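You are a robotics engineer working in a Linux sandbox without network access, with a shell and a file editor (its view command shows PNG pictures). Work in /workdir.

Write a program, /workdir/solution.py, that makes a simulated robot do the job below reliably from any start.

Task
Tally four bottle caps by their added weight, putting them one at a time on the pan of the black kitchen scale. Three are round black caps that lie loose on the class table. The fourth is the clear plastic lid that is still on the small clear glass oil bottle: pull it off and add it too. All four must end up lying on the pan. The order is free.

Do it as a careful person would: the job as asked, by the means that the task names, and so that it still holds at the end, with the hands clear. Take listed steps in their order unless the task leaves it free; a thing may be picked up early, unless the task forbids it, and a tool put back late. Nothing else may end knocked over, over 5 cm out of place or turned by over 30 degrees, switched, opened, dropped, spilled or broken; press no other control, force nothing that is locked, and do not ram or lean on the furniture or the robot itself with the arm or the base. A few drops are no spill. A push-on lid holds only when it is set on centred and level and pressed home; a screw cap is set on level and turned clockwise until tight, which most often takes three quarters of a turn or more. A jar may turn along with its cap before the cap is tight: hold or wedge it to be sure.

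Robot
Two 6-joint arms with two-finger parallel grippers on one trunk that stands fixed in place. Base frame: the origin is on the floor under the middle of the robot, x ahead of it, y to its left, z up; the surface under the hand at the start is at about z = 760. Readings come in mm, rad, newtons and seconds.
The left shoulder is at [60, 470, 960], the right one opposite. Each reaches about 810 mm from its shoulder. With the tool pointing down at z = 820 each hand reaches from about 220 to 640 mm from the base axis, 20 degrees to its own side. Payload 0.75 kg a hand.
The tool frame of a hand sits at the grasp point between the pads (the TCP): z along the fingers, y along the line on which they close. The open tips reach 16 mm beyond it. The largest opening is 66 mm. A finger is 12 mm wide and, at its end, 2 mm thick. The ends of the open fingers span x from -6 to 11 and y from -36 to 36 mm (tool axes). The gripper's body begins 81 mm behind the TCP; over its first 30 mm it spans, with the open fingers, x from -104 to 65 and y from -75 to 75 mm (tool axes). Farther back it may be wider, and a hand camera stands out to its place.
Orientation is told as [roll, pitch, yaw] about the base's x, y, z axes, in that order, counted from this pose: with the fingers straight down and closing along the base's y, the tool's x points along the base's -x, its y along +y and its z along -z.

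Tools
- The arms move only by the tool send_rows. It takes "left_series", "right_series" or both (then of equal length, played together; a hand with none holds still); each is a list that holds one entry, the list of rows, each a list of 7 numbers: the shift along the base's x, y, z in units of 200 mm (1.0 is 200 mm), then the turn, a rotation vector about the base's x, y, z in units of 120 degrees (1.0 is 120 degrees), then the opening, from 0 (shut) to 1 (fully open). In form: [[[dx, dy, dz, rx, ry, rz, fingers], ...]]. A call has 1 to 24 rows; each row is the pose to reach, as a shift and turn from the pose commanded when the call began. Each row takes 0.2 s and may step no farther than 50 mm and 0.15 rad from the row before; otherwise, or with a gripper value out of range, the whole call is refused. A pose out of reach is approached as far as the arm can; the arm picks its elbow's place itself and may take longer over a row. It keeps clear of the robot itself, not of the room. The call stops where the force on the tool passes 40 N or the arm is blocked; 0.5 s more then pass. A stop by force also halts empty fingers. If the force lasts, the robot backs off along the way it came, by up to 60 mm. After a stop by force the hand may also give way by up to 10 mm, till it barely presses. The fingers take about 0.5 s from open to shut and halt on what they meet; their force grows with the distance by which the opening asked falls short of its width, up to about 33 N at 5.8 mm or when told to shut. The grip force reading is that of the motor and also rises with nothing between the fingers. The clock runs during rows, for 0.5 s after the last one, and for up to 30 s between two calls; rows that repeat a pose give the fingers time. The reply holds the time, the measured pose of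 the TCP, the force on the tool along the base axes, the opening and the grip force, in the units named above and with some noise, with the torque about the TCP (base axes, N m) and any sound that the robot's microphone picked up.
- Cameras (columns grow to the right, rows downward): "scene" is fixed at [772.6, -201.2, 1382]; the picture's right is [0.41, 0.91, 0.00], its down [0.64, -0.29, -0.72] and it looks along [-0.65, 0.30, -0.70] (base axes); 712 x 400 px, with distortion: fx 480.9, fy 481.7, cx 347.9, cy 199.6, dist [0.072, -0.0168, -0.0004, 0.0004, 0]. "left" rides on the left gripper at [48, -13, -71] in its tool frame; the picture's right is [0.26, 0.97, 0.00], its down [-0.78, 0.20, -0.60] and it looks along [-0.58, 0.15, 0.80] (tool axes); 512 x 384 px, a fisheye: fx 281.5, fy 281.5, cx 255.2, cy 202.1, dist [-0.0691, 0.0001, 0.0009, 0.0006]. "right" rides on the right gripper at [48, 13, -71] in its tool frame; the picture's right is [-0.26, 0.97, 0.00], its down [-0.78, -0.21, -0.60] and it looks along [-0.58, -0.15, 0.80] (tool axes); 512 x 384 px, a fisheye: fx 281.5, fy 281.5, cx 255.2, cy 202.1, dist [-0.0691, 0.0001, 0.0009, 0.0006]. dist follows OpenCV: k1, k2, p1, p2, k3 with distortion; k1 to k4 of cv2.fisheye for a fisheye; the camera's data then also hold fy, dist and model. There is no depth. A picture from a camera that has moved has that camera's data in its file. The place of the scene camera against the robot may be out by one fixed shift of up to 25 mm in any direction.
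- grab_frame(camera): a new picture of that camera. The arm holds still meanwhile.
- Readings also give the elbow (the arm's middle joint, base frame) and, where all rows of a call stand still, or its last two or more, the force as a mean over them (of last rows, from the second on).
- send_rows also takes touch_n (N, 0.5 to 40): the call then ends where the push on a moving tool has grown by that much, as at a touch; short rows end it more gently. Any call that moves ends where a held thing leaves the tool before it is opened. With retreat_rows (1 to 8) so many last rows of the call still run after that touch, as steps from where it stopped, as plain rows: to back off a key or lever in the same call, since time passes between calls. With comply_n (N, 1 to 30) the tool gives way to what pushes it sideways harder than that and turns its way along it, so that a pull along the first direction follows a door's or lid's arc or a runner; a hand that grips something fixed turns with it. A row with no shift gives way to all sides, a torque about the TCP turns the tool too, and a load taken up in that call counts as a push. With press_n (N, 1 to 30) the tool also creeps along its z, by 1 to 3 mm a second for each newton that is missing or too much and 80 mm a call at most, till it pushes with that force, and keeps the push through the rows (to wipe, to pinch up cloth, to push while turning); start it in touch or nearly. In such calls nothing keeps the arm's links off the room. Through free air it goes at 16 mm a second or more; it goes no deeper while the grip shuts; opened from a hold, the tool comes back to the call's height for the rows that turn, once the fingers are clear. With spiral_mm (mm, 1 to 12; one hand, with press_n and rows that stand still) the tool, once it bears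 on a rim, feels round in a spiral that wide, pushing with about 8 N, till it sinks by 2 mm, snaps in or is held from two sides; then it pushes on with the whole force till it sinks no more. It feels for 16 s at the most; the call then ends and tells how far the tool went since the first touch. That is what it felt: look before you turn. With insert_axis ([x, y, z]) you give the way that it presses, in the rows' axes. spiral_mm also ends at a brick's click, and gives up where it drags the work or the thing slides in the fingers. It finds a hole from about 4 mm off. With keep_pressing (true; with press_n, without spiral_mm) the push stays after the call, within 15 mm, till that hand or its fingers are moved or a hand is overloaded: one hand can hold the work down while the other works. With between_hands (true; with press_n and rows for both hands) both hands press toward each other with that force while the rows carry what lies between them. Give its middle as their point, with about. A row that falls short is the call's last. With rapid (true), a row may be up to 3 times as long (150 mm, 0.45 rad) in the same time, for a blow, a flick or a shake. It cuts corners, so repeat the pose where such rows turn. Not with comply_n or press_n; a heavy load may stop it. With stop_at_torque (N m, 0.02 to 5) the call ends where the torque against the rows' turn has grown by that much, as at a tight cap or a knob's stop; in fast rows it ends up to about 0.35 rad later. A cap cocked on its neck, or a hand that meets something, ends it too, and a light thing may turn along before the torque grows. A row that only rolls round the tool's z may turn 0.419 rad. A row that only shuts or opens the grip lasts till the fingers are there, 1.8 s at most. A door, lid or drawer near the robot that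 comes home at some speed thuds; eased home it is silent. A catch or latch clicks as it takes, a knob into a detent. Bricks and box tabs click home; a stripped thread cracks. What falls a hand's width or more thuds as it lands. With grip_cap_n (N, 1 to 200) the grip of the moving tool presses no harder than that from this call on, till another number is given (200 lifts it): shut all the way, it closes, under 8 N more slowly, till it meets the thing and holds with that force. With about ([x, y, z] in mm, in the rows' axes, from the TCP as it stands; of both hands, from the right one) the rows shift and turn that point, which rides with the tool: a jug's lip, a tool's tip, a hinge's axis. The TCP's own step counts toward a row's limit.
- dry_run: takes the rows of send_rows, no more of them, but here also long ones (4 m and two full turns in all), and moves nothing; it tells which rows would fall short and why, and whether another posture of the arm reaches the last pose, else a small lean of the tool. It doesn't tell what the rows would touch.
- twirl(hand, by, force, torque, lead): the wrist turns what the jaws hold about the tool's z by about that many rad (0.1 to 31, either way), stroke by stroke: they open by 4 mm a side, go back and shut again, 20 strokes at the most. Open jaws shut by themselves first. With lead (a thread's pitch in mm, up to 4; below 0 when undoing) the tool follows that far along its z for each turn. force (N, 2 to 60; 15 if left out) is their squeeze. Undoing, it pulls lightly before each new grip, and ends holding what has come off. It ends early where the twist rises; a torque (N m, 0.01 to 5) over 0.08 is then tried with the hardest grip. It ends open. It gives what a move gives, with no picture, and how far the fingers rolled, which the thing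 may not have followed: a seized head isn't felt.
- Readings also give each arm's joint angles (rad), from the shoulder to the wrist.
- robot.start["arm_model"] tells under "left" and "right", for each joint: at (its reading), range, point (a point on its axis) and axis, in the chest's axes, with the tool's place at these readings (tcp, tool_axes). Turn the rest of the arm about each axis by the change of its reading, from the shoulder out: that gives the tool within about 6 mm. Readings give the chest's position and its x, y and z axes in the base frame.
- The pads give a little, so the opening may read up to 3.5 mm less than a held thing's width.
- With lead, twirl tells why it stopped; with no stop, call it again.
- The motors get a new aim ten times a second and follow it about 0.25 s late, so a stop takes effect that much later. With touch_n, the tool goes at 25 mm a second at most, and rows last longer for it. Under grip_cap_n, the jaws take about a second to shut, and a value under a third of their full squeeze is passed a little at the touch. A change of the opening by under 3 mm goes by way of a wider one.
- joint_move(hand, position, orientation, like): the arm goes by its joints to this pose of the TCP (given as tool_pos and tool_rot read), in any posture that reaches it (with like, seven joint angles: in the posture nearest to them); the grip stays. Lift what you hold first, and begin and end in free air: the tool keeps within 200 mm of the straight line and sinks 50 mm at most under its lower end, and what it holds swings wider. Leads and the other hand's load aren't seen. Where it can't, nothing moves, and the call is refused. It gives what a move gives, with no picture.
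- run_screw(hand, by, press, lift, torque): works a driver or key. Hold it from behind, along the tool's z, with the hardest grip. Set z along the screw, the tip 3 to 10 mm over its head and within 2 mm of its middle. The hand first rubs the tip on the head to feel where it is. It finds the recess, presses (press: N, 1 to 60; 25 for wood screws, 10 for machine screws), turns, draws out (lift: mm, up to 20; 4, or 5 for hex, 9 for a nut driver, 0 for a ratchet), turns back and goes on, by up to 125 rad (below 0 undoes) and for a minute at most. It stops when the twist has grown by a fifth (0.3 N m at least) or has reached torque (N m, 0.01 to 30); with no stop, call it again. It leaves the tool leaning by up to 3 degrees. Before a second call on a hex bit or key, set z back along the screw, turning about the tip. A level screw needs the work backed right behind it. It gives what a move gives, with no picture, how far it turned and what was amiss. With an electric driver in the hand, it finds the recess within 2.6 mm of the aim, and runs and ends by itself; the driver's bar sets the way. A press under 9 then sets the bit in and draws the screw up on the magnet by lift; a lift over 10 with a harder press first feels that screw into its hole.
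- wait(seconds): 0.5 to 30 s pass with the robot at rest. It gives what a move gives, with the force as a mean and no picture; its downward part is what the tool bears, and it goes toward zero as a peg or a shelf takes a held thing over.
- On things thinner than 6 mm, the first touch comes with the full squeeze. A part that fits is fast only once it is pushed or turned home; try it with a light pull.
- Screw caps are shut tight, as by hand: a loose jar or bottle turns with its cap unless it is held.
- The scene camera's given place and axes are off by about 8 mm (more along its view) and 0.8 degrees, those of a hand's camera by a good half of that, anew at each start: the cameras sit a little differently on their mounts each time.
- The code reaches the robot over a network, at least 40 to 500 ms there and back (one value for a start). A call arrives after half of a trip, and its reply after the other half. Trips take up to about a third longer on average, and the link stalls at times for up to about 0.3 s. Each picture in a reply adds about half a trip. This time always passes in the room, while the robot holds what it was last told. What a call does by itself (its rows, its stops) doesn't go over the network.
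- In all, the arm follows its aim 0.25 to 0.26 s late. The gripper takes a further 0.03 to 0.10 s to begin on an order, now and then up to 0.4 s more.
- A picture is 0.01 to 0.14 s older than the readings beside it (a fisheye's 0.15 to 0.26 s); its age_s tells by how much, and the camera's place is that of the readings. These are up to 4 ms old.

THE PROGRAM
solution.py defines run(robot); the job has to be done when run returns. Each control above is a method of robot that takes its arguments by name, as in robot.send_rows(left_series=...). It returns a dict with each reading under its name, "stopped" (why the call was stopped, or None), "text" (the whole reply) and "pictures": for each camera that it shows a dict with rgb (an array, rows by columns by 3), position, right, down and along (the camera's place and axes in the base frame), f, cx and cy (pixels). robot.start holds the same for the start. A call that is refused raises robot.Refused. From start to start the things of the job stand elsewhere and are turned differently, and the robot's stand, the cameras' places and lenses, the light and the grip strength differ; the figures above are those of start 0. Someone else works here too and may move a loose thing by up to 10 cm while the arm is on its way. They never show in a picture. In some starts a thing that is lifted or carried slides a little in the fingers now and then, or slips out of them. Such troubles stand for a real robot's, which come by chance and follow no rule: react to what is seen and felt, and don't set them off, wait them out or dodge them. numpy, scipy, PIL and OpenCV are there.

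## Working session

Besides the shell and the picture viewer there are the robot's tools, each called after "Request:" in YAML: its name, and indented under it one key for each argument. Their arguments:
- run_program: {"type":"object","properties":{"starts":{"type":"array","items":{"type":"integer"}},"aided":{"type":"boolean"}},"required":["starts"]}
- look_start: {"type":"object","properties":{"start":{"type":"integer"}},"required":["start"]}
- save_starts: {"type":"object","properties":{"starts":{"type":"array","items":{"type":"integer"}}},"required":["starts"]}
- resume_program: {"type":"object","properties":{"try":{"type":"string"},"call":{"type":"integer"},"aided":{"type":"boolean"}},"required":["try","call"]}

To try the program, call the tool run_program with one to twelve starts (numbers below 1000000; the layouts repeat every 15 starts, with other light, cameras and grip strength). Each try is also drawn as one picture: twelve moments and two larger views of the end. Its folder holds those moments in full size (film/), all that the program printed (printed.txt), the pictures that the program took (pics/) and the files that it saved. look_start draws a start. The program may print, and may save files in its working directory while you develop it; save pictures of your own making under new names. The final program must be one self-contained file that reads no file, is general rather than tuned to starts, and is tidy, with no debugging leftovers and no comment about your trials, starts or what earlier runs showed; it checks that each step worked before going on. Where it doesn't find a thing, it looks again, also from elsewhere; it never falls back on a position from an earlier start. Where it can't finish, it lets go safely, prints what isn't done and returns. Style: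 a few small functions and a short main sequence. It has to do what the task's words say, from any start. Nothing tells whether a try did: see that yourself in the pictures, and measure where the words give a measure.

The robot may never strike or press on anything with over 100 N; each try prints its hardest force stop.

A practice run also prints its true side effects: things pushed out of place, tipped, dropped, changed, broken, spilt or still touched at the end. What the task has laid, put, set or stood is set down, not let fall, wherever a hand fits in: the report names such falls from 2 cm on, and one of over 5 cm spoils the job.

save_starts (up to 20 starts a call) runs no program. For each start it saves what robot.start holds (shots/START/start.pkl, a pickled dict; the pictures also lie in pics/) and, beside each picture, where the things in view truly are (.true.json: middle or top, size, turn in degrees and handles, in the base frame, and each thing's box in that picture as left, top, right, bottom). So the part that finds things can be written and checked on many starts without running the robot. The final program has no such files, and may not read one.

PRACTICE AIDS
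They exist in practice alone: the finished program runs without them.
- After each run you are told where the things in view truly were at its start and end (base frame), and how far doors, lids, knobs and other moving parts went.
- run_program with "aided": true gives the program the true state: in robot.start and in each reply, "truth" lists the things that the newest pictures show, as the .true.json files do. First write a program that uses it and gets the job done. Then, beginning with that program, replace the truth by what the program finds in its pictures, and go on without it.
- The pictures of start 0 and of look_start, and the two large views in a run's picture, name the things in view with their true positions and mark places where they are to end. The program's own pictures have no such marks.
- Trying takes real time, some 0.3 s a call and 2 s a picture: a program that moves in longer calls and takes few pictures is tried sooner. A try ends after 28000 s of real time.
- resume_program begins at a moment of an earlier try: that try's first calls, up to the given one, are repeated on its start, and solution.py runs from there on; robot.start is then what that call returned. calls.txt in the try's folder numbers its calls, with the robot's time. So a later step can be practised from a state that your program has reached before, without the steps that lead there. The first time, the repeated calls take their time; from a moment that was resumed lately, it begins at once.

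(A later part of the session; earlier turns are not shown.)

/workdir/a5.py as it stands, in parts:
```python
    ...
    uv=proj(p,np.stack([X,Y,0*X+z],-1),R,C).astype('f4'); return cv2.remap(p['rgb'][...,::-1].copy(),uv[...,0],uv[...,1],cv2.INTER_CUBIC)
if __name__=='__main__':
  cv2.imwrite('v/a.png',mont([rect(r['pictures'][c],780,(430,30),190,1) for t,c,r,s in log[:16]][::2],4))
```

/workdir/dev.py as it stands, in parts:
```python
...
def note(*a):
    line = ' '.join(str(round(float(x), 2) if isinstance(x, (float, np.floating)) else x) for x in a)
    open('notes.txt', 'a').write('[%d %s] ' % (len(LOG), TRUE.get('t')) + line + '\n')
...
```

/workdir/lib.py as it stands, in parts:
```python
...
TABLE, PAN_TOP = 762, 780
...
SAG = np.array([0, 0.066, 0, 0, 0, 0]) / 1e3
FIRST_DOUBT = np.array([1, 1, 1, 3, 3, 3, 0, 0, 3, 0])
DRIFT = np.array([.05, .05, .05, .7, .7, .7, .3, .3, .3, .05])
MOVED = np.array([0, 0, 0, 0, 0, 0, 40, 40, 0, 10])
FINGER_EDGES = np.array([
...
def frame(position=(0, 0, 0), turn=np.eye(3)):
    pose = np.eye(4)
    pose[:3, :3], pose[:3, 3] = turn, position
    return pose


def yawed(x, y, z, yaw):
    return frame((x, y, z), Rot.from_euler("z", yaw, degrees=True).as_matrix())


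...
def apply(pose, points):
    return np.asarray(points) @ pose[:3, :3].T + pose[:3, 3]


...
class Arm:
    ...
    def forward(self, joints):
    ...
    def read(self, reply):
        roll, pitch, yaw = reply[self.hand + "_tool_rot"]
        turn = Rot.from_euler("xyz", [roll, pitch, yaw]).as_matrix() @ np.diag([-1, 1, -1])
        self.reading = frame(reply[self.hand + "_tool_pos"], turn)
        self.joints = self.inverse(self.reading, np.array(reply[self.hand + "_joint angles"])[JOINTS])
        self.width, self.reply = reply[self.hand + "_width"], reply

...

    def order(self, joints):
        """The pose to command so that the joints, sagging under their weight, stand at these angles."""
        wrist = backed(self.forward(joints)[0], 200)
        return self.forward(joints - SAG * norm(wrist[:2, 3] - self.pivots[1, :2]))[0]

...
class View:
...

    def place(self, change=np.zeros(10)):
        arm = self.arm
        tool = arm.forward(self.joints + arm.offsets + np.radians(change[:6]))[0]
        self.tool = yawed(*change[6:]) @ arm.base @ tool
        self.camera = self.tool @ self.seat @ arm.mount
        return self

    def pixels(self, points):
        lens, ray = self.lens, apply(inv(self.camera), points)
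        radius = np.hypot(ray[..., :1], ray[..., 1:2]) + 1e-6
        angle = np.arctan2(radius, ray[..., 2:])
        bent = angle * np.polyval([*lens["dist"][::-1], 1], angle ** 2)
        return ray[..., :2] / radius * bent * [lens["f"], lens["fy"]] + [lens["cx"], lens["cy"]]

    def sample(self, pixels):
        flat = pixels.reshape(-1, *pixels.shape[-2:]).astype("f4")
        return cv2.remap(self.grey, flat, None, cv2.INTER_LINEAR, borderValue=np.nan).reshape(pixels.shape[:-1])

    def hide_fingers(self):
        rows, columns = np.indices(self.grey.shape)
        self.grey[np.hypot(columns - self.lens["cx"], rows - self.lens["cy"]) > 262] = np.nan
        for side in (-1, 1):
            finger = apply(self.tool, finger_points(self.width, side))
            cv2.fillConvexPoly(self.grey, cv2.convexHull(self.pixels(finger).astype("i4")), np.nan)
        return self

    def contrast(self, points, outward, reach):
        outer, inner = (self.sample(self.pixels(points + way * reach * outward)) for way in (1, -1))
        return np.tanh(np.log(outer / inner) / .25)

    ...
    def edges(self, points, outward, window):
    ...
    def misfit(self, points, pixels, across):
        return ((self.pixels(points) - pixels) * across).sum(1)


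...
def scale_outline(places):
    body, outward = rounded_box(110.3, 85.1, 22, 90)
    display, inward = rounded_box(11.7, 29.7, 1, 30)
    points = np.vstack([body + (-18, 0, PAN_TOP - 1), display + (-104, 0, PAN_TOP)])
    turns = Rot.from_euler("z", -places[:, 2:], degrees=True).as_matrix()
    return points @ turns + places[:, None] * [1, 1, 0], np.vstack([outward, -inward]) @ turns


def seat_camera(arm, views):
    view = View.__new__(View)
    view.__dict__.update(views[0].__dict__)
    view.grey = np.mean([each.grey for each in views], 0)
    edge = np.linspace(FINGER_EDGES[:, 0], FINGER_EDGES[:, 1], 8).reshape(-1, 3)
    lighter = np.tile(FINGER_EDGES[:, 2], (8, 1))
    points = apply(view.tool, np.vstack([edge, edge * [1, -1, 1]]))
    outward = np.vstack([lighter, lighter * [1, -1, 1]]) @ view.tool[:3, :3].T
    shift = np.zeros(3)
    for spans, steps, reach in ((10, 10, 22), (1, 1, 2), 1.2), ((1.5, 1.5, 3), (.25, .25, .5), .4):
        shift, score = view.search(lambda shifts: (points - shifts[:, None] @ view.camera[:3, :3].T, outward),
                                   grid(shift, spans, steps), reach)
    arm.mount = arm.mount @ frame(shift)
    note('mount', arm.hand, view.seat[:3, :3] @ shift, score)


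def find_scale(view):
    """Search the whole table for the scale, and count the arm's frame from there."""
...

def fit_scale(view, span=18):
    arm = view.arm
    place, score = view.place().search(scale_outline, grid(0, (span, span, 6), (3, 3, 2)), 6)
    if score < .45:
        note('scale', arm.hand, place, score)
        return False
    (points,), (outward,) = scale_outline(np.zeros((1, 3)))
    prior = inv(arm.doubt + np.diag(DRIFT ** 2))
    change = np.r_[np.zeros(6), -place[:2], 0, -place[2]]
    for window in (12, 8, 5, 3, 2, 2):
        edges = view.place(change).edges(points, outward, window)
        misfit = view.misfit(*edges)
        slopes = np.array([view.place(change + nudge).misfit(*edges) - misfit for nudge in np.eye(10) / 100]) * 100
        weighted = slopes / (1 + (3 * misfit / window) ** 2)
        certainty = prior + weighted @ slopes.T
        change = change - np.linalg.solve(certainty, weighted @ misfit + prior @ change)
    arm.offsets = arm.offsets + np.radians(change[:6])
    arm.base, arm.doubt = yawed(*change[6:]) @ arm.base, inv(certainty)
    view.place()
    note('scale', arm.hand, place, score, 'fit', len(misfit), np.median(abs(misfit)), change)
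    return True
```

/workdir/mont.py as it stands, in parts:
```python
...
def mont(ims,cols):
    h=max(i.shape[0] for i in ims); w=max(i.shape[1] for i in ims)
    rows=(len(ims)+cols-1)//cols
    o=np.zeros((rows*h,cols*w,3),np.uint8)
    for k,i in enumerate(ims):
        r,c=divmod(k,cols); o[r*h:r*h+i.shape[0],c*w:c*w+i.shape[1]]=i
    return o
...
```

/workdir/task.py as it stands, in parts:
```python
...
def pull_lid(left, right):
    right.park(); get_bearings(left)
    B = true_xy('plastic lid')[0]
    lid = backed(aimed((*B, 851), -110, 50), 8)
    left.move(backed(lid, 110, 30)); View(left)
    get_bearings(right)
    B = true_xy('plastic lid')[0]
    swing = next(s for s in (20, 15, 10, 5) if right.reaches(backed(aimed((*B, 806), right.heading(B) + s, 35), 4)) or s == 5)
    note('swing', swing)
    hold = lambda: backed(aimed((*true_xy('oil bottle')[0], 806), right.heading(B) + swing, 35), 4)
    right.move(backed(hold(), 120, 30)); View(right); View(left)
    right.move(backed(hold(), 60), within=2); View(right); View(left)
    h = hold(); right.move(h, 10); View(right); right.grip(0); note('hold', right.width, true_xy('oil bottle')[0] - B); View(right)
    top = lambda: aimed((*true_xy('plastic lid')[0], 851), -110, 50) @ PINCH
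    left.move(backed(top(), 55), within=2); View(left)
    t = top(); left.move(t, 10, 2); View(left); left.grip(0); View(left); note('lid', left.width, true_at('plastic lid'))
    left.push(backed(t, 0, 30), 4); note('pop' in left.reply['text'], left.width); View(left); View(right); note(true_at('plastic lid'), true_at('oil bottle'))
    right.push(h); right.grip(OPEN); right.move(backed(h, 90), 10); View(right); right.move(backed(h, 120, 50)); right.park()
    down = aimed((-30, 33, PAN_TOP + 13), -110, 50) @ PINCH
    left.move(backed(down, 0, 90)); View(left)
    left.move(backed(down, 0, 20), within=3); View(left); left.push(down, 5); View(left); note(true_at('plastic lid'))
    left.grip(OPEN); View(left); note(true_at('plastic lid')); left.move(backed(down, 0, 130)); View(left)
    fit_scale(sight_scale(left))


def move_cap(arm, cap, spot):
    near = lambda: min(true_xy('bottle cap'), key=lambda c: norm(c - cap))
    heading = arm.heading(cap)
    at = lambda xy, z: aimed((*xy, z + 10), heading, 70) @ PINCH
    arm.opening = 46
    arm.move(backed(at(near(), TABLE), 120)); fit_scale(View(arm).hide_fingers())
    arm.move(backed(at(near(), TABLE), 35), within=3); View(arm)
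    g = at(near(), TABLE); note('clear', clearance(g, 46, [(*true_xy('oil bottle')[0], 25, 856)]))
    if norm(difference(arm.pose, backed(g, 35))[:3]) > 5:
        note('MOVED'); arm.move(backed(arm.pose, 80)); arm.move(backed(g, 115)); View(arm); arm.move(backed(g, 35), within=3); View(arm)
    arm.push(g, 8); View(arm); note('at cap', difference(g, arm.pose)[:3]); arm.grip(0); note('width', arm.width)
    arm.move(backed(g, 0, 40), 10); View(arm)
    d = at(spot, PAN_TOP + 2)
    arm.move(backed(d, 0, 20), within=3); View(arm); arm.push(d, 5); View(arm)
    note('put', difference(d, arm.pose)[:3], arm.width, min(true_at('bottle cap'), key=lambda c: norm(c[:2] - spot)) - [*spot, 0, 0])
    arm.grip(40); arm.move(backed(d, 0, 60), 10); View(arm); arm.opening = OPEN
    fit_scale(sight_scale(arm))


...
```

```bash
cd /workdir && cat > rep.py <<'E'
import pickle,sys,time,glob,lib; from lib import *; from mont import mont
np.set_printoptions(precision=1,suppress=True,linewidth=190)
lib.note=lambda *a:None
class Fake:
    def grab_frame(s,camera): return s.r
def views(run,post=False):
    "yield (i,view,truthdict,P): view placed with the calibration held at the time (post: at that camera's next picture)"
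    st,L=pickle.load(open(f'{run}/log.pkl','rb')); R=Fake(); R.start=st; A={h:Arm(R,h) for h in('left','right')}; P=None
    for i,(c,r,s,k) in enumerate(L):
        if c=='scene': continue
        if post: k=next((x[3] for x in L[i+1:] if x[0]==c),k)
        a=A[c]; R.r=r; a.read(s); a.__dict__.update(k); T={}
        for t in r.get('truth',[])+([] if P else st.get('truth',[])):
            if t['name']=='kitchen scale pan': P=t['top']
        for t in r.get('truth',[]):
            if 'centre' in t: T.setdefault(t['name'],[]).append(np.array(t['centre'])-[P[0],P[1],0])
        yield i,View(a),T,P
def draw(v,*pts,s=1):
    im=cv2.resize(v.lens['rgb'][...,::-1],None,fx=s,fy=s,interpolation=cv2.INTER_CUBIC)
    for X,col in zip(pts,[(0,0,255),(0,255,0),(255,0,0)]):
        for u in v.pixels(X).reshape(-1,2): cv2.circle(im,tuple(np.round((u+.5)*s-.5).astype(int).tolist()),1,col,-1)
    return im
E
python3 - <<'E'
from rep import *
ims=[]
for run in('runs/009_start26','runs/009_start31'):
    for i,v,T,P in views(run,True):
        if i in(1,2,3): ims.append(draw(v,scale_outline(np.zeros((1,3)))[0])[:290])
cv2.imwrite('v/a.png',mont(ims,3))
E
```

```text
(no output)
```

View /workdir/v/a.png

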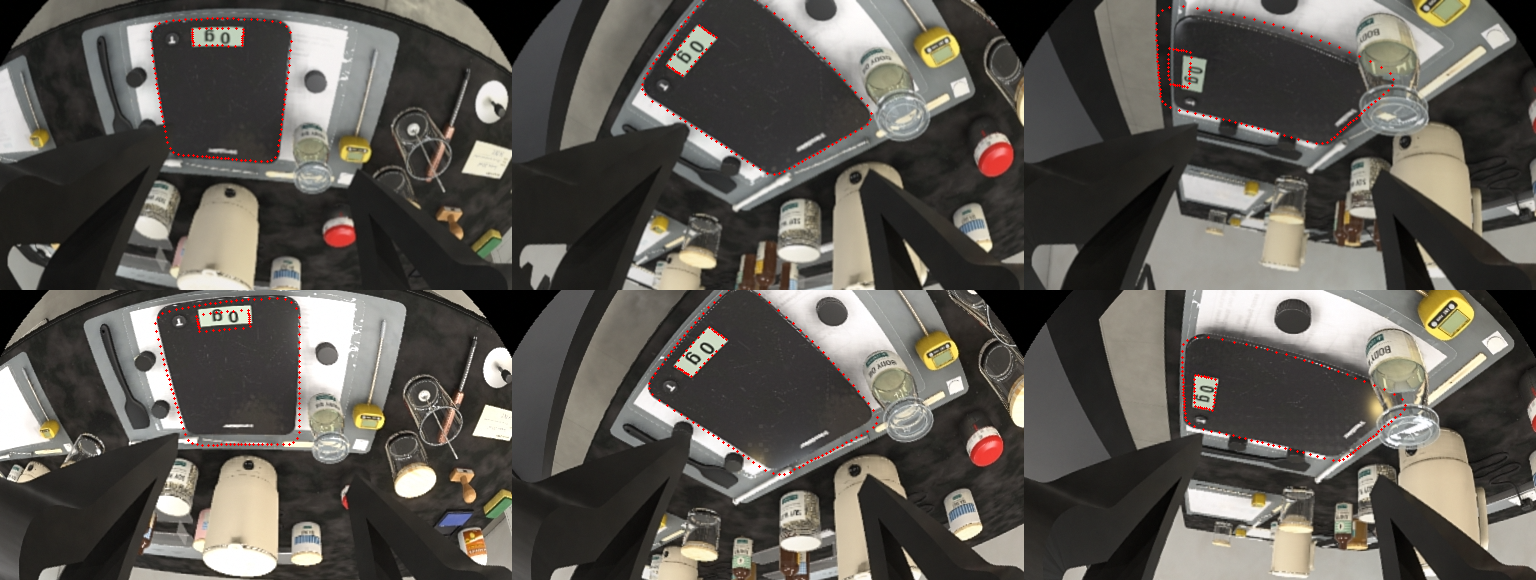

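```bash
cd /workdir && cat > c1.py <<'E'
# reference pose per view (6 dof, cross-entropy on the scale + true caps, then snapping)
from rep import *
rng=np.random.default_rng(0); OUT=[]
(X0,),(N0,)=scale_outline(np.zeros((1,3)))
def cap(c,C):
    a=np.linspace(0,2*np.pi,16,endpoint=False); N=np.c_[np.cos(a),np.sin(a),0*a]; P=c+14*N
    P[:,2]=np.where(((C-P)*N).sum(1)>0,762,777.5); return P,N
for run in sorted(glob.glob('runs/00[89]_*')):
    for i,v,T,P in views(run,True):
        if v.width<65 or i not in(0,1,2,3,5,6,7,8,26,34,35,43,51): continue
        a=v.arm; st,L=a.robot.start,None
        if i in(0,5): a.mount=pickle.load(open(run+'/log.pkl','rb'))[1][i+2][3]['mount']
        v.place().hide_fingers(); tool0=frame((-P[0],-P[1],0))@a.reading; cam=v.seat@a.mount; C=(tool0@cam)[:3,3]
        keep=(((C-X0)*N0).sum(1)<15)|(np.arange(120)>=90); parts=[(X0[keep],N0[keep])]+[cap(c,C) for c in T.get('bottle cap',[]) if c[2]<775]
        X=np.vstack([p[0] for p in parts]); N=np.vstack([p[1] for p in parts])
        def put(x): v.camera=tool0@frame(x[3:],Rot.from_rotvec(x[:3],degrees=True).as_matrix())@cam; return v
        m=np.zeros(6); S=np.diag(np.array([3.5,3.5,3.5,6,6,5])**2)
        for reach in(9,8,6,5,4,3,2,1.5):
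            Y=np.vstack([X+reach*N,X-reach*N]); u=put(m).pixels(Y); J=np.array([put(m+d).pixels(Y)-u for d in np.eye(6)*.1])*10
            D=rng.multivariate_normal(np.zeros(6),S,2000); g=v.sample(u+np.tensordot(D,J,1)); sc=np.nan_to_num(np.tanh(np.log(g[:,:len(X)]/g[:,len(X):])/.5)).mean(1)
            E=D[np.argsort(-sc)[:40]]; m=m+E.mean(0); S=np.cov(E.T)*2+np.eye(6)*.01
        for w in(3,2,2,2):
            e=put(m).edges(X,N,w); r=v.misfit(*e); J=np.array([put(m+d).misfit(*e)-r for d in np.eye(6)*.01])*100; W=J/(1+(r/.6)**2); H=W@J.T+np.eye(6)/100; m=m-np.linalg.solve(H,W@r)
        vis=np.isfinite(v.contrast(X,N,2)).sum(); OUT.append(dict(run=run,i=i,h=a.hand,q=v.joints,m=m,H=H,inl=(abs(r)<1).sum()/vis,tool0=tool0,P=P,camera=put(m).camera))
pickle.dump(OUT,open('ref.pkl','wb'))
print(np.percentile([o['inl'] for o in OUT],[0,5,25,50])*100)
for o in OUT:
    if o['run'][-2:]+o['h'] in('26left','31left','29right'): print(o['run'][-2:],o['i'],o['q'],o['m'],round(o['inl'],2),np.sqrt(np.diag(inv(o['H']))))
E
time python3 c1.py
```

```text
[67.4 74.6 92.7 95.3]
26 0 [ 1.1 -0.   1.8 -0.2  1.   0.5] [ 2.5  3.  -4.6  5.3  9.1  1. ] 0.95 [0.3 0.3 0.2 1.3 1.3 1.2]
26 1 [ 1.2  0.3  1.3 -0.3  1.4  1. ] [ 1.1  4.3 -3.2  2.2 10.3  1.6] 0.98 [0.3 0.3 0.1 1.5 1.6 0.9]
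26 2 [ 1.   0.2  1.6 -0.   0.9 -0.1] [ 4.   0.8 -5.1  6.9  6.4 -1.4] 0.93 [0.2 0.2 0.1 0.9 1.1 0.6]
26 3 [ 0.7  0.1  2.   0.7  0.6 -1.4] [ 2.  -2.8 -5.6 -1.4  8.3 -8. ] 0.74 [0.2 0.2 0.2 0.9 1.  0.8]
26 26 [ 1.   0.2  1.7 -0.   1.  -0.1] [ 4.4  0.6 -4.8  6.6  5.5 -1.8] 0.95 [0.2 0.2 0.1 0.8 1.  0.7]
26 34 [ 1.   0.2  1.7 -0.   1.  -0.2] [ 4.4  0.6 -4.8  6.5  5.7 -1.8] 0.97 [0.2 0.2 0.1 0.8 1.  0.7]
29 5 [ 1.1 -0.   1.8 -0.2  1.   0.5] [ 0.4 -2.9 -1.1 -4.2 11.  -1.5] 0.95 [0.3 0.2 0.1 1.  1.4 1.1]
29 6 [ 1.2  0.3  1.3 -0.3  1.4  1. ] [-0.6 -3.4 -0.3  1.2 12.6 -2.1] 0.97 [0.3 0.3 0.1 1.3 1.5 1. ]
29 7 [ 0.9  0.3  1.5 -0.   1.   0. ] [ 1.6 -2.4 -1.2 -5.9  8.7  0.6] 0.96 [0.2 0.2 0.1 0.8 0.9 0.5]
29 8 [ 0.6  0.2  2.   0.8  0.6 -1.3] [ 1.7  0.9 -1.7 -2.3  5.3  3.6] 0.93 [0.2 0.2 0.1 0.5 0.7 0.5]
29 35 [0.9 0.3 1.5 0.  1.  0. ] [ 1.6 -2.  -1.2 -4.5  8.1  1.1] 0.96 [0.2 0.2 0.1 0.8 1.  0.6]
29 43 [ 0.9  0.3  1.5  0.   1.  -0. ] [ 1.6 -2.2 -1.1 -5.3  8.2  1. ] 0.92 [0.2 0.2 0.1 0.9 1.  0.6]
29 51 [0.9 0.3 1.5 0.  1.  0. ] [ 1.8 -2.3 -1.1 -4.5  9.3  1.7] 0.95 [0.3 0.3 0.2 1.1 1.4 0.9]
31 0 [ 1.1  0.   1.8 -0.2  1.   0.5] [-0.3 -1.   2.7 -3.4 -1.5 -1.9] 0.88 [0.3 0.3 0.2 1.3 1.3 1.1]
31 1 [ 1.2  0.3  1.3 -0.3  1.4  1. ] [-0.1 -1.3  2.  -1.7 -2.8 -2.9] 0.99 [0.3 0.3 0.1 1.3 1.4 0.8]
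31 2 [ 1.   0.2  1.7 -0.1  0.9  0.1] [-1.  -0.6  2.7 -2.4 -1.8 -1.1] 0.89 [0.2 0.2 0.1 0.8 1.  0.7]
31 3 [ 0.7  0.1  2.1  0.8  0.6 -1.3] [-0.5  0.9  3.1 -1.8 -1.6  0.8] 0.74 [0.2 0.2 0.2 0.8 0.8 0.8]
31 26 [ 1.   0.2  1.7 -0.   0.9  0.1] [-0.8 -0.6  2.7 -2.7 -1.1 -0.9] 0.91 [0.2 0.2 0.1 0.9 1.  0.6]
31 34 [ 1.   0.2  1.7 -0.1  1.   0.1] [-0.9 -0.9  3.  -1.8 -1.1  0. ] 0.94 [0.2 0.2 0.1 0.9 1.  0.7]
real	0m11.167s
user	0m20.389s
sys	0m1.364s
```

```bash
cd /workdir && cat > c2.py <<'E'
from rep import *
O=pickle.load(open('ref.pkl','rb')); XS=[]
for run in sorted({o['run'] for o in O}):
    R=Fake(); R.start=pickle.load(open(run+'/log.pkl','rb'))[0]
    for h in('left','right'):
        a=Arm(R,h); V=[o for o in O if o['run']==run and o['h']==h]; A=[]
        for o in V:
            T,J=a.forward(o['q']); Rt=T[:3,:3]; A.append(np.block([[Rt.T@J[3:],np.zeros((3,3))],[Rt.T@J[:3]*np.pi/180,Rt.T]]))
        H=sum(x.T@o['H']@x for x,o in zip(A,V))+np.diag(1/np.array([3,3,3,5,5,5,3,3,3.])**2); x=np.linalg.solve(H,sum(x.T@o['H']@o['m'] for x,o in zip(A,V)))
        r=np.array([o['m']-B@x for B,o in zip(A,V)]); XS.append(x)
        print(run[-2:],h[0],x,'res max',abs(r).max(0),'chi',np.array([np.sqrt(e@o['H']@e) for e,o in zip(r,V)]).round().astype(int))
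XS=np.array(XS); print(XS.mean(0),XS.std(0)); print(np.corrcoef(XS.T)[:6,:6]); print(np.std([o['m'] for o in O],0))
E
python3 c2.py
```

```text
21 l [-0.1 -0.1  0.3  2.  -2.2  0.7 -3.9  2.5  2.4] res max [0.3 0.2 0.2 1.1 1.2 1.3] chi [1 3 2 3 2 1]
21 r [ 0.9 -0.1 -0.3 -1.9  0.1  2.   1.   1.  -0.8] res max [0.1 0.4 0.2 1.4 0.7 1. ] chi [2 3 2 2 3 2 1]
22 l [-1.1 -0.7  0.5  2.2 -2.2 -4.3 -6.8 -0.1 -2. ] res max [0.8 0.5 0.3 2.9 4.3 1.9] chi [4 5 5 4 5 3]
22 r [-0.3 -0.2 -0.   0.8 -0.4 -0.7 -0.6 -0.3 -0.4] res max [0.2 0.3 0.3 1.8 1.1 1.7] chi [2 3 4 2 3 3 3]
23 l [-0.1 -1.   0.   0.9  1.5 -2.3  8.  -0.2 -6.7] res max [0.7 0.6 0.5 2.3 2.8 2.4] chi [4 7 6 5 4 3]
23 r [-0.5  0.1 -0.3  3.5 -1.2 -1.1 -3.7 -4.5  2. ] res max [0.7 0.4 0.2 2.2 3.2 1.2] chi [4 4 4 4 4 3 2]
24 l [ 1.3 -1.2  0.8 -0.6 -2.1 -2.   0.6  1.2 -1.6] res max [0.3 0.2 0.  1.  1.2 1.8] chi [2 4 2 3 3 2]
24 r [ 0.3 -0.4  0.5  0.9 -0.3 -0.8  3.7 -1.2  0.9] res max [0.2 0.2 0.2 0.7 1.2 1.3] chi [2 2 2 4 2 2 2]
25 l [ 0.  -0.9  0.5  0.4  0.3  0.2  4.2 -1.2 -2.8] res max [0.2 0.4 0.3 1.4 0.9 1.9] chi [2 5 3 3 4 3]
25 r [ 0.8 -0.9  0.6  0.1  0.8 -3.   9.3  0.  -2.8] res max [0.4 0.2 0.1 1.2 1.5 1.4] chi [3 4 3 5 3 3 3]
26 l [-0.6 -1.   0.3  4.4  2.1  1.7 11.8  3.3 -1.7] res max [0.8 0.4 0.1 2.3 2.6 2.6] chi [3 5 4 5 4 5]
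26 r [ 0.5 -0.6  0.3  1.3 -0.3  4.9  5.  -2.5 -1.8] res max [0.2 0.2 0.1 1.  0.8 1.4] chi [3 3 2 4 2 2 1]
27 l [-1.1 -0.5 -0.2  2.   2.  -1.9  2.8 -0.7 -1.1] res max [0.2 0.4 0.1 1.4 0.9 0.6] chi [1 5 3 3 2 3]
27 r [-0.5  0.4 -0.9  0.7 -0.7 -1.1 -6.2 -0.9 -0.6] res max [0.4 0.2 0.1 1.5 1.5 1. ] chi [3 5 3 4 2 3 1]
28 l [-0.2 -0.5  0.5  1.3 -0.9  2.5  0.6 -0.2 -0. ] res max [0.1 0.4 0.1 1.4 0.4 0.6] chi [1 7 2 4 2 8]
28 r [-0.4 -0.7  0.2  1.3  0.2  0.7  0.9  0.9 -1.8] res max [0.2 0.5 0.2 1.4 0.8 1.9] chi [4 5 2 4 8 4 2]
29 l [-0.7 -0.   0.4  2.   0.3  0.6  3.3  2.4  2.9] res max [0.3 0.5 0.3 2.  1.5 1.1] chi [2 4 4 4 4 8]
29 r [ 1.3  0.5 -0.6 -2.5 -1.8  1.4 -5.6  0.  -0.7] res max [0.2 0.3 0.1 1.1 0.9 1.1] chi [1 3 6 3 8 1 2]
30 l [-0.1  0.3 -0.3 -1.9 -0.5 -1.7 -6.9 -4.3  0.3] res max [0.2 0.4 0.2 1.2 0.7 1.4] chi [1 3 2 3 1 7]
30 r [ 0.5 -0.6  0.5 -0.8 -1.  -1.2  0.2  1.4 -1.1] res max [0.1 0.2 0.1 0.8 0.7 0.9] chi [1 2 2 2 6 8 2]
31 l [ 0.5  0.5 -0.6 -1.5 -0.4 -1.4 -2.5  0.9  0.8] res max [0.3 0.3 0.2 1.2 1.  1. ] chi [3 2 3 2 2 3]
31 r [-0.1 -0.7  0.3  3.1 -0.8  2.8  4.4 -3.5  0.9] res max [0.3 0.4 0.2 2.1 1.  1.9] chi [3 8 3 5 6 4 3]
32 l [ 0.5 -0.5 -0.1  0.4  0.4  1.6  4.7  1.5 -2.5] res max [0.3 0.4 0.3 1.6 1.3 2.1] chi [2 3 4 5 2 2]
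32 r [ 0.6 -0.7  0.7 -0.4 -1.5 -1.2 -0.2  1.  -0.3] res max [0.1 0.2 0.1 0.7 0.4 1.1] chi [1 2 2 3 2 1 1]
[ 0.1 -0.4  0.1  0.7 -0.4 -0.1  1.  -0.1 -0.8] [0.7 0.5 0.5 1.7 1.2 2.1 4.9 2.  2. ]
[[ 1.  -0.   0.1 -0.7 -0.3  0.2]
 [-0.   1.  -0.8 -0.4 -0.3  0. ]
 [ 0.1 -0.8  1.   0.3 -0.1  0. ]
 [-0.7 -0.4  0.3  1.   0.3  0.1]
 [-0.3 -0.3 -0.1  0.3  1.   0.1]
 [ 0.2  0.   0.   0.1  0.1  1. ]]
[1.4 1.2 2.6 2.3 4.  2. ]
```

```bash
cd /workdir; cat > c3.py <<'E'
from rep import *
O=pickle.load(open('ref.pkl','rb')); Z=np.zeros((3,3)); I=np.eye(3); k=np.pi/180
def sk(v): return np.cross(np.eye(3),v)
M={'joint+t':lambda Rt,J,T:np.block([[Rt.T@J[3:],Z],[Rt.T@J[:3]*k,Rt.T]]),
 'joint':lambda Rt,J,T:np.block([[Rt.T@J[3:]],[Rt.T@J[:3]*k]]),
 **{'a%.1f'%a:(lambda Rt,J,T,a=a:np.block([[Rt.T@J[3:]],[Rt.T@J[:3]*k*a]])) for a in(.2,.4,.6)},
 **{'wrist%.1f'%a:(lambda Rt,J,T,a=a:np.block([[Rt.T@J[3:]],[Rt.T@J[:3]*k*[1,1,1,a,a,a]]])) for a in(0,.5)},
 'joint+tooltrans':lambda Rt,J,T:np.block([[Rt.T@J[3:],Z],[Rt.T@J[:3]*k,I]]),
 'joint+toolrot':lambda Rt,J,T:np.block([[Rt.T@J[3:],I],[Rt.T@J[:3]*k,Z]]),
 'joint+baserot':lambda Rt,J,T:np.block([[Rt.T@J[3:],Rt.T],[Rt.T@J[:3]*k,Z]]),
 'a.4+toolrot':lambda Rt,J,T:np.block([[Rt.T@J[3:],I],[Rt.T@J[:3]*k*.4,Z]]),
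 'a.4+toolrot+t':lambda Rt,J,T:np.block([[Rt.T@J[3:],I,Z],[Rt.T@J[:3]*k*.4,Z,Rt.T]]),
 'a.4+toolrot+tt':lambda Rt,J,T:np.block([[Rt.T@J[3:],I,Z],[Rt.T@J[:3]*k*.4,Z,I]]),
 'joint+toolrot+t':lambda Rt,J,T:np.block([[Rt.T@J[3:],I,Z],[Rt.T@J[:3]*k,Z,Rt.T]]),
 'joint+toolrot+tt':lambda Rt,J,T:np.block([[Rt.T@J[3:],I,Z],[Rt.T@J[:3]*k,Z,I]])}
D=[]
for run in sorted({o['run'] for o in O})[2:]:
    R=Fake(); R.start=pickle.load(open(run+'/log.pkl','rb'))[0]
    for h in('left','right'):
        a=Arm(R,h); D.append([(o,*a.forward(o['q'])) for o in O if o['run']==run and o['h']==h])
for name,f in M.items():
    C=[];XS=[]
    for V in D:
        A=[f(T[:3,:3],J,T) for o,T,J in V]; H=sum(x.T@o[0]['H']@x for x,o in zip(A,V))+np.eye(A[0].shape[1])/25; x=np.linalg.solve(H,sum(x.T@o[0]['H']@o[0]['m'] for x,o in zip(A,V))); XS.append(x)
        C.append(np.sqrt(np.mean([(o[0]['m']-B@x)@o[0]['H']@(o[0]['m']-B@x) for B,o in zip(A,V)])))
    print('%18s %.2f %.2f'%(name,np.mean(C),np.max(C)),np.mean(XS,0)[6:],np.std(XS,0))
E
python3 c3.py
```

```text
           joint+t 3.56 4.90 [ 2.1 -0.3 -1. ] [0.6 0.6 0.5 1.7 1.1 2.  5.8 2.3 2.2]
             joint 4.17 6.80 [] [0.8 0.4 0.5 1.7 1.3 1.9]
              a0.2 5.45 8.61 [] [1.7 1.6 1.4 2.2 1.8 2.1]
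              a0.4 4.59 6.86 [] [1.3 0.8 0.9 2.1 1.6 1.9]
              a0.6 4.20 6.63 [] [1.1 0.6 0.7 1.9 1.5 1.9]
          wrist0.0 6.65 11.82 [] [0.7 0.4 0.3 2.7 1.6 1.8]
          wrist0.5 4.46 6.80 [] [0.8 0.4 0.4 2.1 1.4 1.9]
   joint+tooltrans 3.20 4.81 [-0.7  0.6  0.4] [0.8 0.4 0.5 1.7 1.1 1.9 1.4 1.5 2.1]
     joint+toolrot 2.94 4.87 [-0.1 -0.2  0.1] [0.8 0.4 0.5 1.7 1.2 1.  0.3 0.4 1. ]
     joint+baserot 3.48 6.45 [0.1 0.1 0.1] [0.8 0.4 0.5 1.5 1.3 2.  0.4 0.8 1.1]
       a.4+toolrot 3.46 5.80 [-0.  -0.2  0.2] [1.6 0.8 0.7 2.1 1.6 1.  0.4 0.4 1.1]
     a.4+toolrot+t 2.88 4.44 [-0.1 -0.2  0.  -0.1 -0.1  1.3] [1.4 1.3 1.1 2.1 1.6 0.9 0.4 0.4 1.  3.6 1.4 2.5]
    a.4+toolrot+tt 2.83 4.16 [ 0.1 -0.2  0.1 -0.4  0.6 -1.2] [1.5 0.9 0.7 2.1 1.5 1.  0.4 0.4 1.  0.9 0.9 2.8]
   joint+toolrot+t 2.40 4.02 [-0.1 -0.2  0.1  0.6 -0.6  0.2] [0.6 0.4 0.4 1.7 1.1 1.  0.3 0.4 1.  4.3 2.7 1.5]
  joint+toolrot+tt 2.48 4.21 [-0.  -0.2  0.1 -0.3  0.4 -0.6] [0.8 0.3 0.4 1.7 1.1 1.  0.3 0.4 1.  1.2 1.5 1.7]
```

```bash
cd /workdir; python3 - <<'E'
from rep import *
ims=[]
for i,v,T,P in views('runs/009_start25',True):
    if i in(4,9,11,15,18,19,26,28,51): ims.append(draw(v)[:320])
cv2.imwrite('v/a.png',mont(ims,3))
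E
```

```text
(no output)
```

View /workdir/v/a.png

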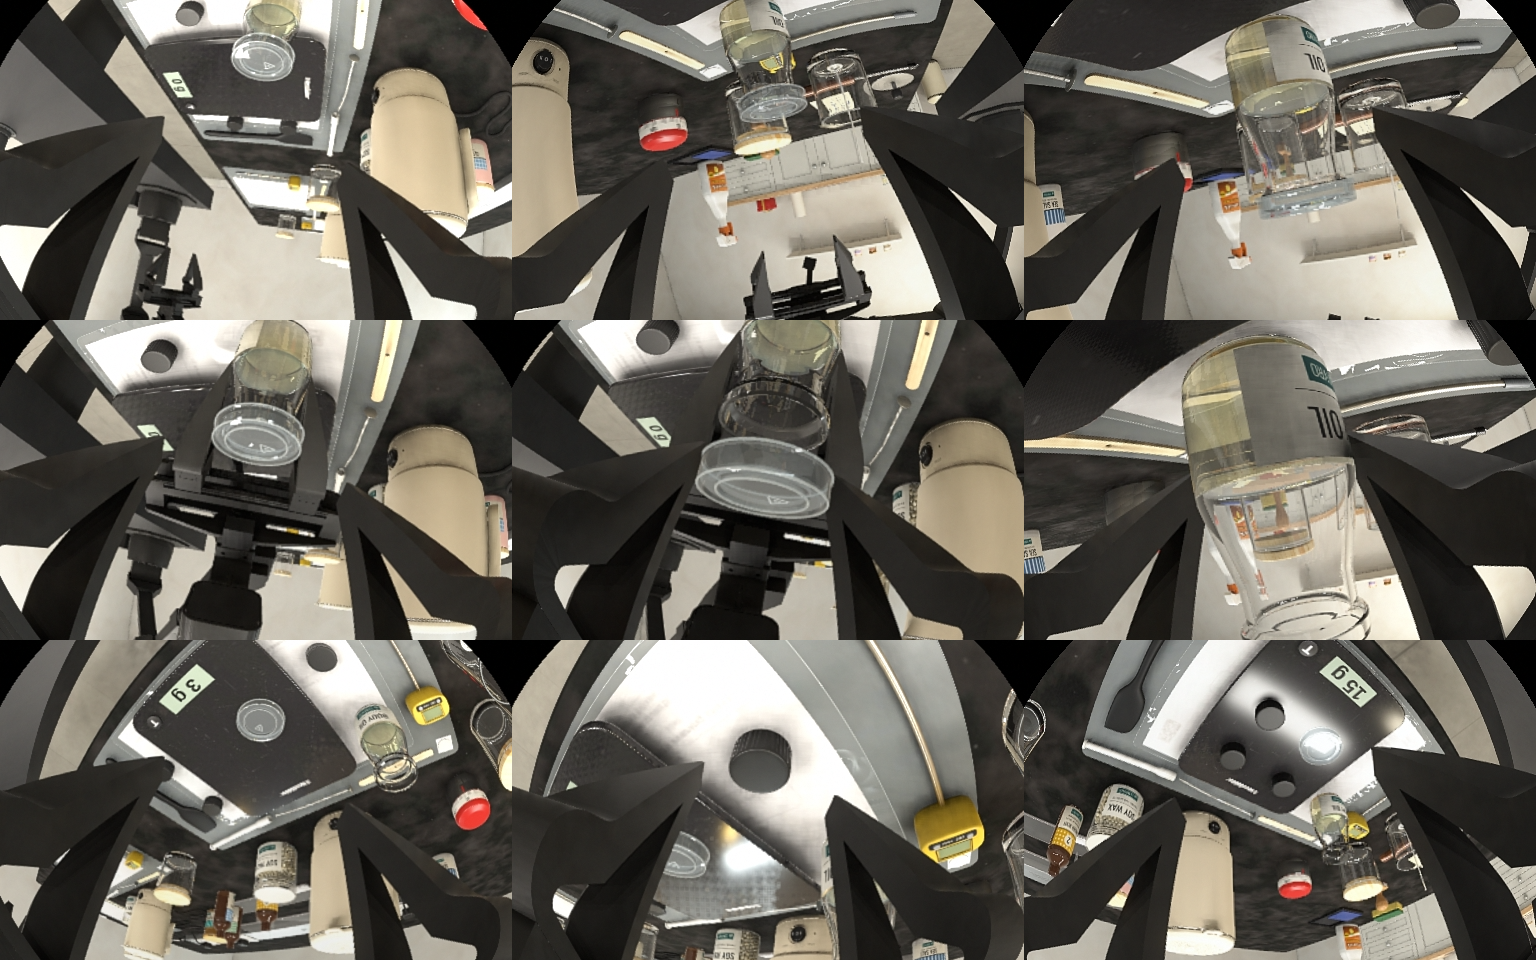

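```bash
cd /workdir && cp lib.py lib_v1.py && python3 - <<'E'
s=open('lib.py').read()
s=s.replace('''FIRST_DOUBT = np.array([1, 1, 1, 3, 3, 3, 0, 0, 3, 0])
DRIFT = np.array([.05, .05, .05, .7, .7, .7, .3, .3, .3, .05])
MOVED = np.array([0, 0, 0, 0, 0, 0, 40, 40, 0, 10])''','''FIRST_DOUBT = np.array([.8, .6, .6, 2.5, 2, 2.5, .4, .4, .4, 0, 0, 1.5, 0])
DRIFT = np.array([.03, .03, .03, .3, .3, .3, 0, 0, 0, .3, .3, .2, .05])
MOVED = np.array([0, 0, 0, 0, 0, 0, 0, 0, 0, 25, 25, 0, 6])''')
s=s.replace('''    def place(self, change=np.zeros(10)):
        arm = self.arm
        tool = arm.forward(self.joints + arm.offsets + np.radians(change[:6]))[0]
        self.tool = yawed(*change[6:]) @ arm.base @ tool
        self.camera = self.tool @ self.seat @ arm.mount
''','''    def place(self, change=np.zeros(13)):
        offsets, mount, base = self.arm.amended(change)
        self.tool = base @ self.arm.forward(self.joints + offsets)[0]
        self.camera = self.tool @ mount @ self.seat
''')
s=s.replace('''    def order(self, joints):''','''    def amended(self, change):
        tilt = frame(turn=Rot.from_rotvec(change[6:9], degrees=True).as_matrix())
        return self.offsets + np.radians(change[:6]), tilt @ self.mount, yawed(*change[9:]) @ self.base

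    def order(self, joints):''')
s=s.replace("arm.mount = arm.mount @ frame(shift)","arm.mount = arm.mount @ frame(view.seat[:3, :3] @ shift)")
s=s[:s.index('def fit_scale')]+'''def slopes(measure, change):
    value = measure(change)
    return value, np.array([measure(change + nudge) - value for nudge in np.eye(len(change)) / 100]) * 100


def fit_scale(view):
    arm, random = view.arm, np.random.default_rng(0)
    (points,), (lighter,) = scale_outline(np.zeros((1, 3)))
    wall_shows = (((view.place().camera[:3, 3] - points) * lighter).sum(1) > 15) & (points[:, 2] < PAN_TOP)
    points, lighter = points[~wall_shows], lighter[~wall_shows]
    doubt = arm.doubt + np.diag(DRIFT ** 2)
    change, spread = np.zeros(13), doubt + np.diag((4 * DRIFT) ** 2)
    for reach in (9, 8, 6, 5, 4, 3, 2):
        pairs = np.array([points + reach * lighter, points - reach * lighter])
        pixels, rates = slopes(lambda trial: view.place(trial).pixels(pairs), change)
        trials = random.multivariate_normal(0 * change, spread, 3000)
        grey = view.sample(pixels + np.tensordot(trials, rates, 1))
        best = trials[np.argsort(-np.nansum(np.tanh(2 * np.log(grey[:, 0] / grey[:, 1])), 1))[:50]]
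        change, spread = change + best.mean(0), 1.5 * np.cov(best.T)
    for window in (3, 2, 2):
        edges = view.place(change).edges(points, lighter, window)
        for _ in range(2):
            misfit, rates = slopes(lambda trial: view.place(trial).misfit(*edges), change)
            weighted = rates / (1 + misfit ** 2)
            certainty = inv(doubt) + weighted @ rates.T
            change = change - np.linalg.solve(certainty, weighted @ misfit + inv(doubt) @ change)
    matched, surprise = (abs(misfit) < 1).sum(), change @ inv(doubt) @ change
    good = matched >= 50 and surprise < 150
    note('scale', arm.hand, good, matched, len(points), np.median(abs(misfit)) if matched else 0, surprise, change)
    if good:
        (arm.offsets, arm.mount, arm.base), arm.doubt = arm.amended(change), inv(certainty)
    view.place()
    return good
'''
open('lib.py','w').write(s)
E
cat > c4.py <<'E'
# replay the calibration on logs; cache placed views
from rep import *
REF={(o['run'],o['i']):o for o in pickle.load(open('ref.pkl','rb'))}; N=[]; lib.note=lambda *a:N.append(a)
def replay(run):
    st,L=pickle.load(open(f'{run}/log.pkl','rb')); R=Fake(); R.start=st; A={h:Arm(R,h) for h in('left','right')}; V=[]; out=[]; s_=''
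    P=[t['top'] for t in st['truth'] if t['name']=='kitchen scale pan'][0]
    for i,(c,r,s,k) in enumerate(L):
        a=A[c]; R.r=r; a.read(s); v=View(a); V.append(v); N.clear()
        if i in(1,6): seat_camera(a,V[-2:]); find_scale(v.place().hide_fingers()); N.clear(); fit_scale(v); fit_scale(V[-2].place().hide_fingers()); out[-1]=(V[-2].place().camera,V[-2].tool)
        if i in(2,3,7,8,26,34,35,43,51): fit_scale(v.hide_fingers())
        out.append((v.place().camera,v.tool))
        for n in N: s_+=' %s%d/%d'%('' if n[2] else 'X',n[3],n[6])
        if N and (run,i) in REF: s_+='(%.1f)'%norm(apply(v.camera@inv(REF[run,i]['camera']),[0,120*a.side,770])-[0,120*a.side,770])
    print(run[-2:],s_); pickle.dump(out,open(run+'/cam.pkl','wb'))
for run in sorted(glob.glob('runs/00[89]_*')): replay(run)
E
time python3 c4.py
```

```text
21  96/2 65/0(0.7) 90/0(0.1) 81/0(1.0) 97/1 78/1(0.7) 95/0(0.2) 93/0(0.4) 88/1(0.6) 91/0(0.5) 91/2(0.7) 92/0(0.7) 91/0(0.5)
22  87/0 60/4(1.7) 89/1(0.3) 78/3(1.5) 97/0 93/0(0.9) 77/0(0.1) 93/0(0.5) 90/5(2.4) 90/1(1.3) 90/6(0.6) 76/0(0.9) 76/0(1.1)
23  93/0 61/1(2.1) 93/1(0.7) 81/2(2.3) 94/4 X46/15(0.1) 76/1(0.2) 91/1(0.6) 91/0(1.1) 90/0(0.5) 76/0(0.1) 77/0(0.2) 77/0(0.3)
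24  96/1 76/2(1.6) 89/0(0.4) 75/0(0.9) 87/0 69/0(1.2) 90/0(0.4) 92/1(0.9) 90/0(0.3) 89/0(0.2) 90/0(0.2) 90/0(0.3) 89/0(0.5)
25  94/0 61/0(1.3) 87/0(0.1) 83/1(0.8) 97/0 73/2(1.8) 91/0(0.2) 89/1(0.7) 88/0(1.0) 90/0(0.3) 89/0(0.3) 90/0(0.4) 90/0(0.6)
26  86/4 63/0(2.5) 90/1(0.6) 80/4(1.3) 98/1 78/2(0.7) 94/0(0.3) 93/1(0.4) 88/0(0.3) 88/0(0.2) 91/0(0.1) 89/0(0.2) 91/0(0.1)
27  87/1 62/0(1.2) 84/0(0.4) 82/0(0.7) 96/0 78/1(0.9) 95/0(0.4) 90/1(0.6) 90/0(0.3) 87/0(0.2) 92/0(0.2) 94/0(0.1) 93/0(0.4)
28  94/1 69/0(0.5) 93/0(0.5) 83/0(0.6) 96/0 76/1(1.6) 92/0(0.2) 90/1(0.5) 93/0(0.5) 91/0(0.5) 91/0(0.5) 90/0(0.6) 91/0(0.7)
29  95/1 67/0(0.7) 72/0(0.2) 74/1(1.1) 92/4 72/0(0.7) 77/0(0.6) 90/0(0.4) 74/0(0.3) 76/0(0.4) 77/0(0.8) 88/0(0.6) 91/0(0.8)
30  97/1 69/0(0.8) 93/0(0.1) 85/1(1.5) 97/0 78/0(0.8) 93/0(0.2) 90/0(0.8) 93/0(0.3) 93/0(0.4) 88/0(0.2) 91/0(0.2) 89/0(0.3)
31  96/1 64/0(0.5) 71/0(0.3) 79/0(0.9) 96/3 78/1(2.5) 95/0(0.3) 94/1(0.4) 90/0(0.4) 91/0(1.4) 92/0(0.2) 91/0(0.4) 90/0(0.4)
32  94/0 69/0(1.1) 92/0(0.9) 87/1(0.8) 95/0 69/1(0.5) 77/0(0.4) 93/0(0.6) 94/0(1.2) 93/0(0.6) 74/0(0.2) 76/0(0.1) 76/0(0.4)
real	0m53.091s
user	0m59.710s
sys	0m10.968s
```

```bash
cd /workdir; cat > c5.py <<'E'
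from rep import *
def placed(run):
    cams=pickle.load(open(run+'/cam.pkl','rb'))
    for i,v,T,P in views(run): v.camera,v.tool=cams[i]; yield i,v,T
def field(v,eps=.02,s=.8):
    g=np.log(v.grey); gy,gx=np.gradient(g); d=gx+1j*gy; f=np.nan_to_num(d*d/(abs(d)**2+eps**2)); return cv2.GaussianBlur(np.dstack([f.real,f.imag]).astype('f4'),(0,0),s)
A=np.linspace(0,2*np.pi,36,endpoint=False); U=np.c_[np.cos(A),np.sin(A),0*A]
def ring(v,F,X):
    u=v.pixels(X); t=(np.roll(u,1,-2)-np.roll(u,-1,-2))@[1,1j]; f=cv2.remap(F,u.reshape(-1,u.shape[-2],2).astype('f4'),None,1).reshape(u.shape)@[1,1j]
    return -(f*t.conj()/t).real
if __name__=='__main__':
  RS=np.arange(4,30,.5); ZS=np.arange(-14,10,.5); acc={}
  for run in sorted(glob.glob('runs/009_*')):
    for i,v,T in placed(run):
        jobs=[]
        if i in(2,3,4,7,8): jobs+=[('lid on bottle',T['plastic lid'][0]),('bottle foot',T['plastic lid'][0]-[0,0,85]),('oil',T['plastic lid'][0]-[0,0,46])]
        if i in(26,34,35,43) and T['plastic lid'][0][2]<800: jobs+=[('lid on pan',T['plastic lid'][0])]
        if i in(2,7,27,36,44,51): jobs+=[('cap' if c[2]<775 else 'cap on pan',c) for c in T['bottle cap']]
        if jobs: F=field(v.hide_fingers())
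        for n,c in jobs:
            s=ring(v,F,c+RS[None,:,None,None]*U+ZS[::-1,None,None,None]*[0,0,1]); near=U@(v.camera[:3,3]-c)>0
            acc.setdefault(n,[]).append(np.hstack([s[...,near].mean(-1),s[...,~near].mean(-1)]))
  ims=[]
  for n,a in acc.items():
    m=np.mean(a,0); im=cv2.resize(cv2.applyColorMap((np.clip(m,0,1)*255).astype('u1'),cv2.COLORMAP_JET),None,fx=5,fy=5,interpolation=0); cv2.putText(im,n,(3,14),0,.5,(255,255,255)); im[95::50,60::50]=255; ims.append(im)
    for nm,h in(('near',m[:,:52]),('far',m[:,52:])): k=np.unravel_index(h.argmax(),h.shape); print(n,nm,'r',RS[k[1]],'dz',ZS[::-1][k[0]],'%.2f'%h.max())
  cv2.imwrite('v/a.png',mont(ims,3))
E
python3 c5.py
```

```text
lid on bottle near r 22.5 dz 3.0 0.56
lid on bottle far r 23.5 dz 4.5 0.64
bottle foot near r 24.5 dz 1.5 0.57
bottle foot far r 9.5 dz -7.5 0.11
oil near r 23.5 dz -3.0 0.57
oil far r 20.5 dz -3.0 0.35
cap near r 13.5 dz -7.5 0.59
cap far r 13.5 dz 6.5 0.54
lid on pan near r 23.5 dz 4.5 0.64
lid on pan far r 24.0 dz 4.5 0.87
cap on pan near r 13.0 dz -9.0 0.77
cap on pan far r 12.5 dz 8.0 0.59/workdir/c5.py:6: RuntimeWarning: invalid value encountered in divide
  g=np.log(v.grey); gy,gx=np.gradient(g); d=gx+1j*gy; f=np.nan_to_num(d*d/(abs(d)**2+eps**2)); return cv2.GaussianBlur(np.dstack([f.real,f.imag]).astype('f4'),(0,0),s)
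```

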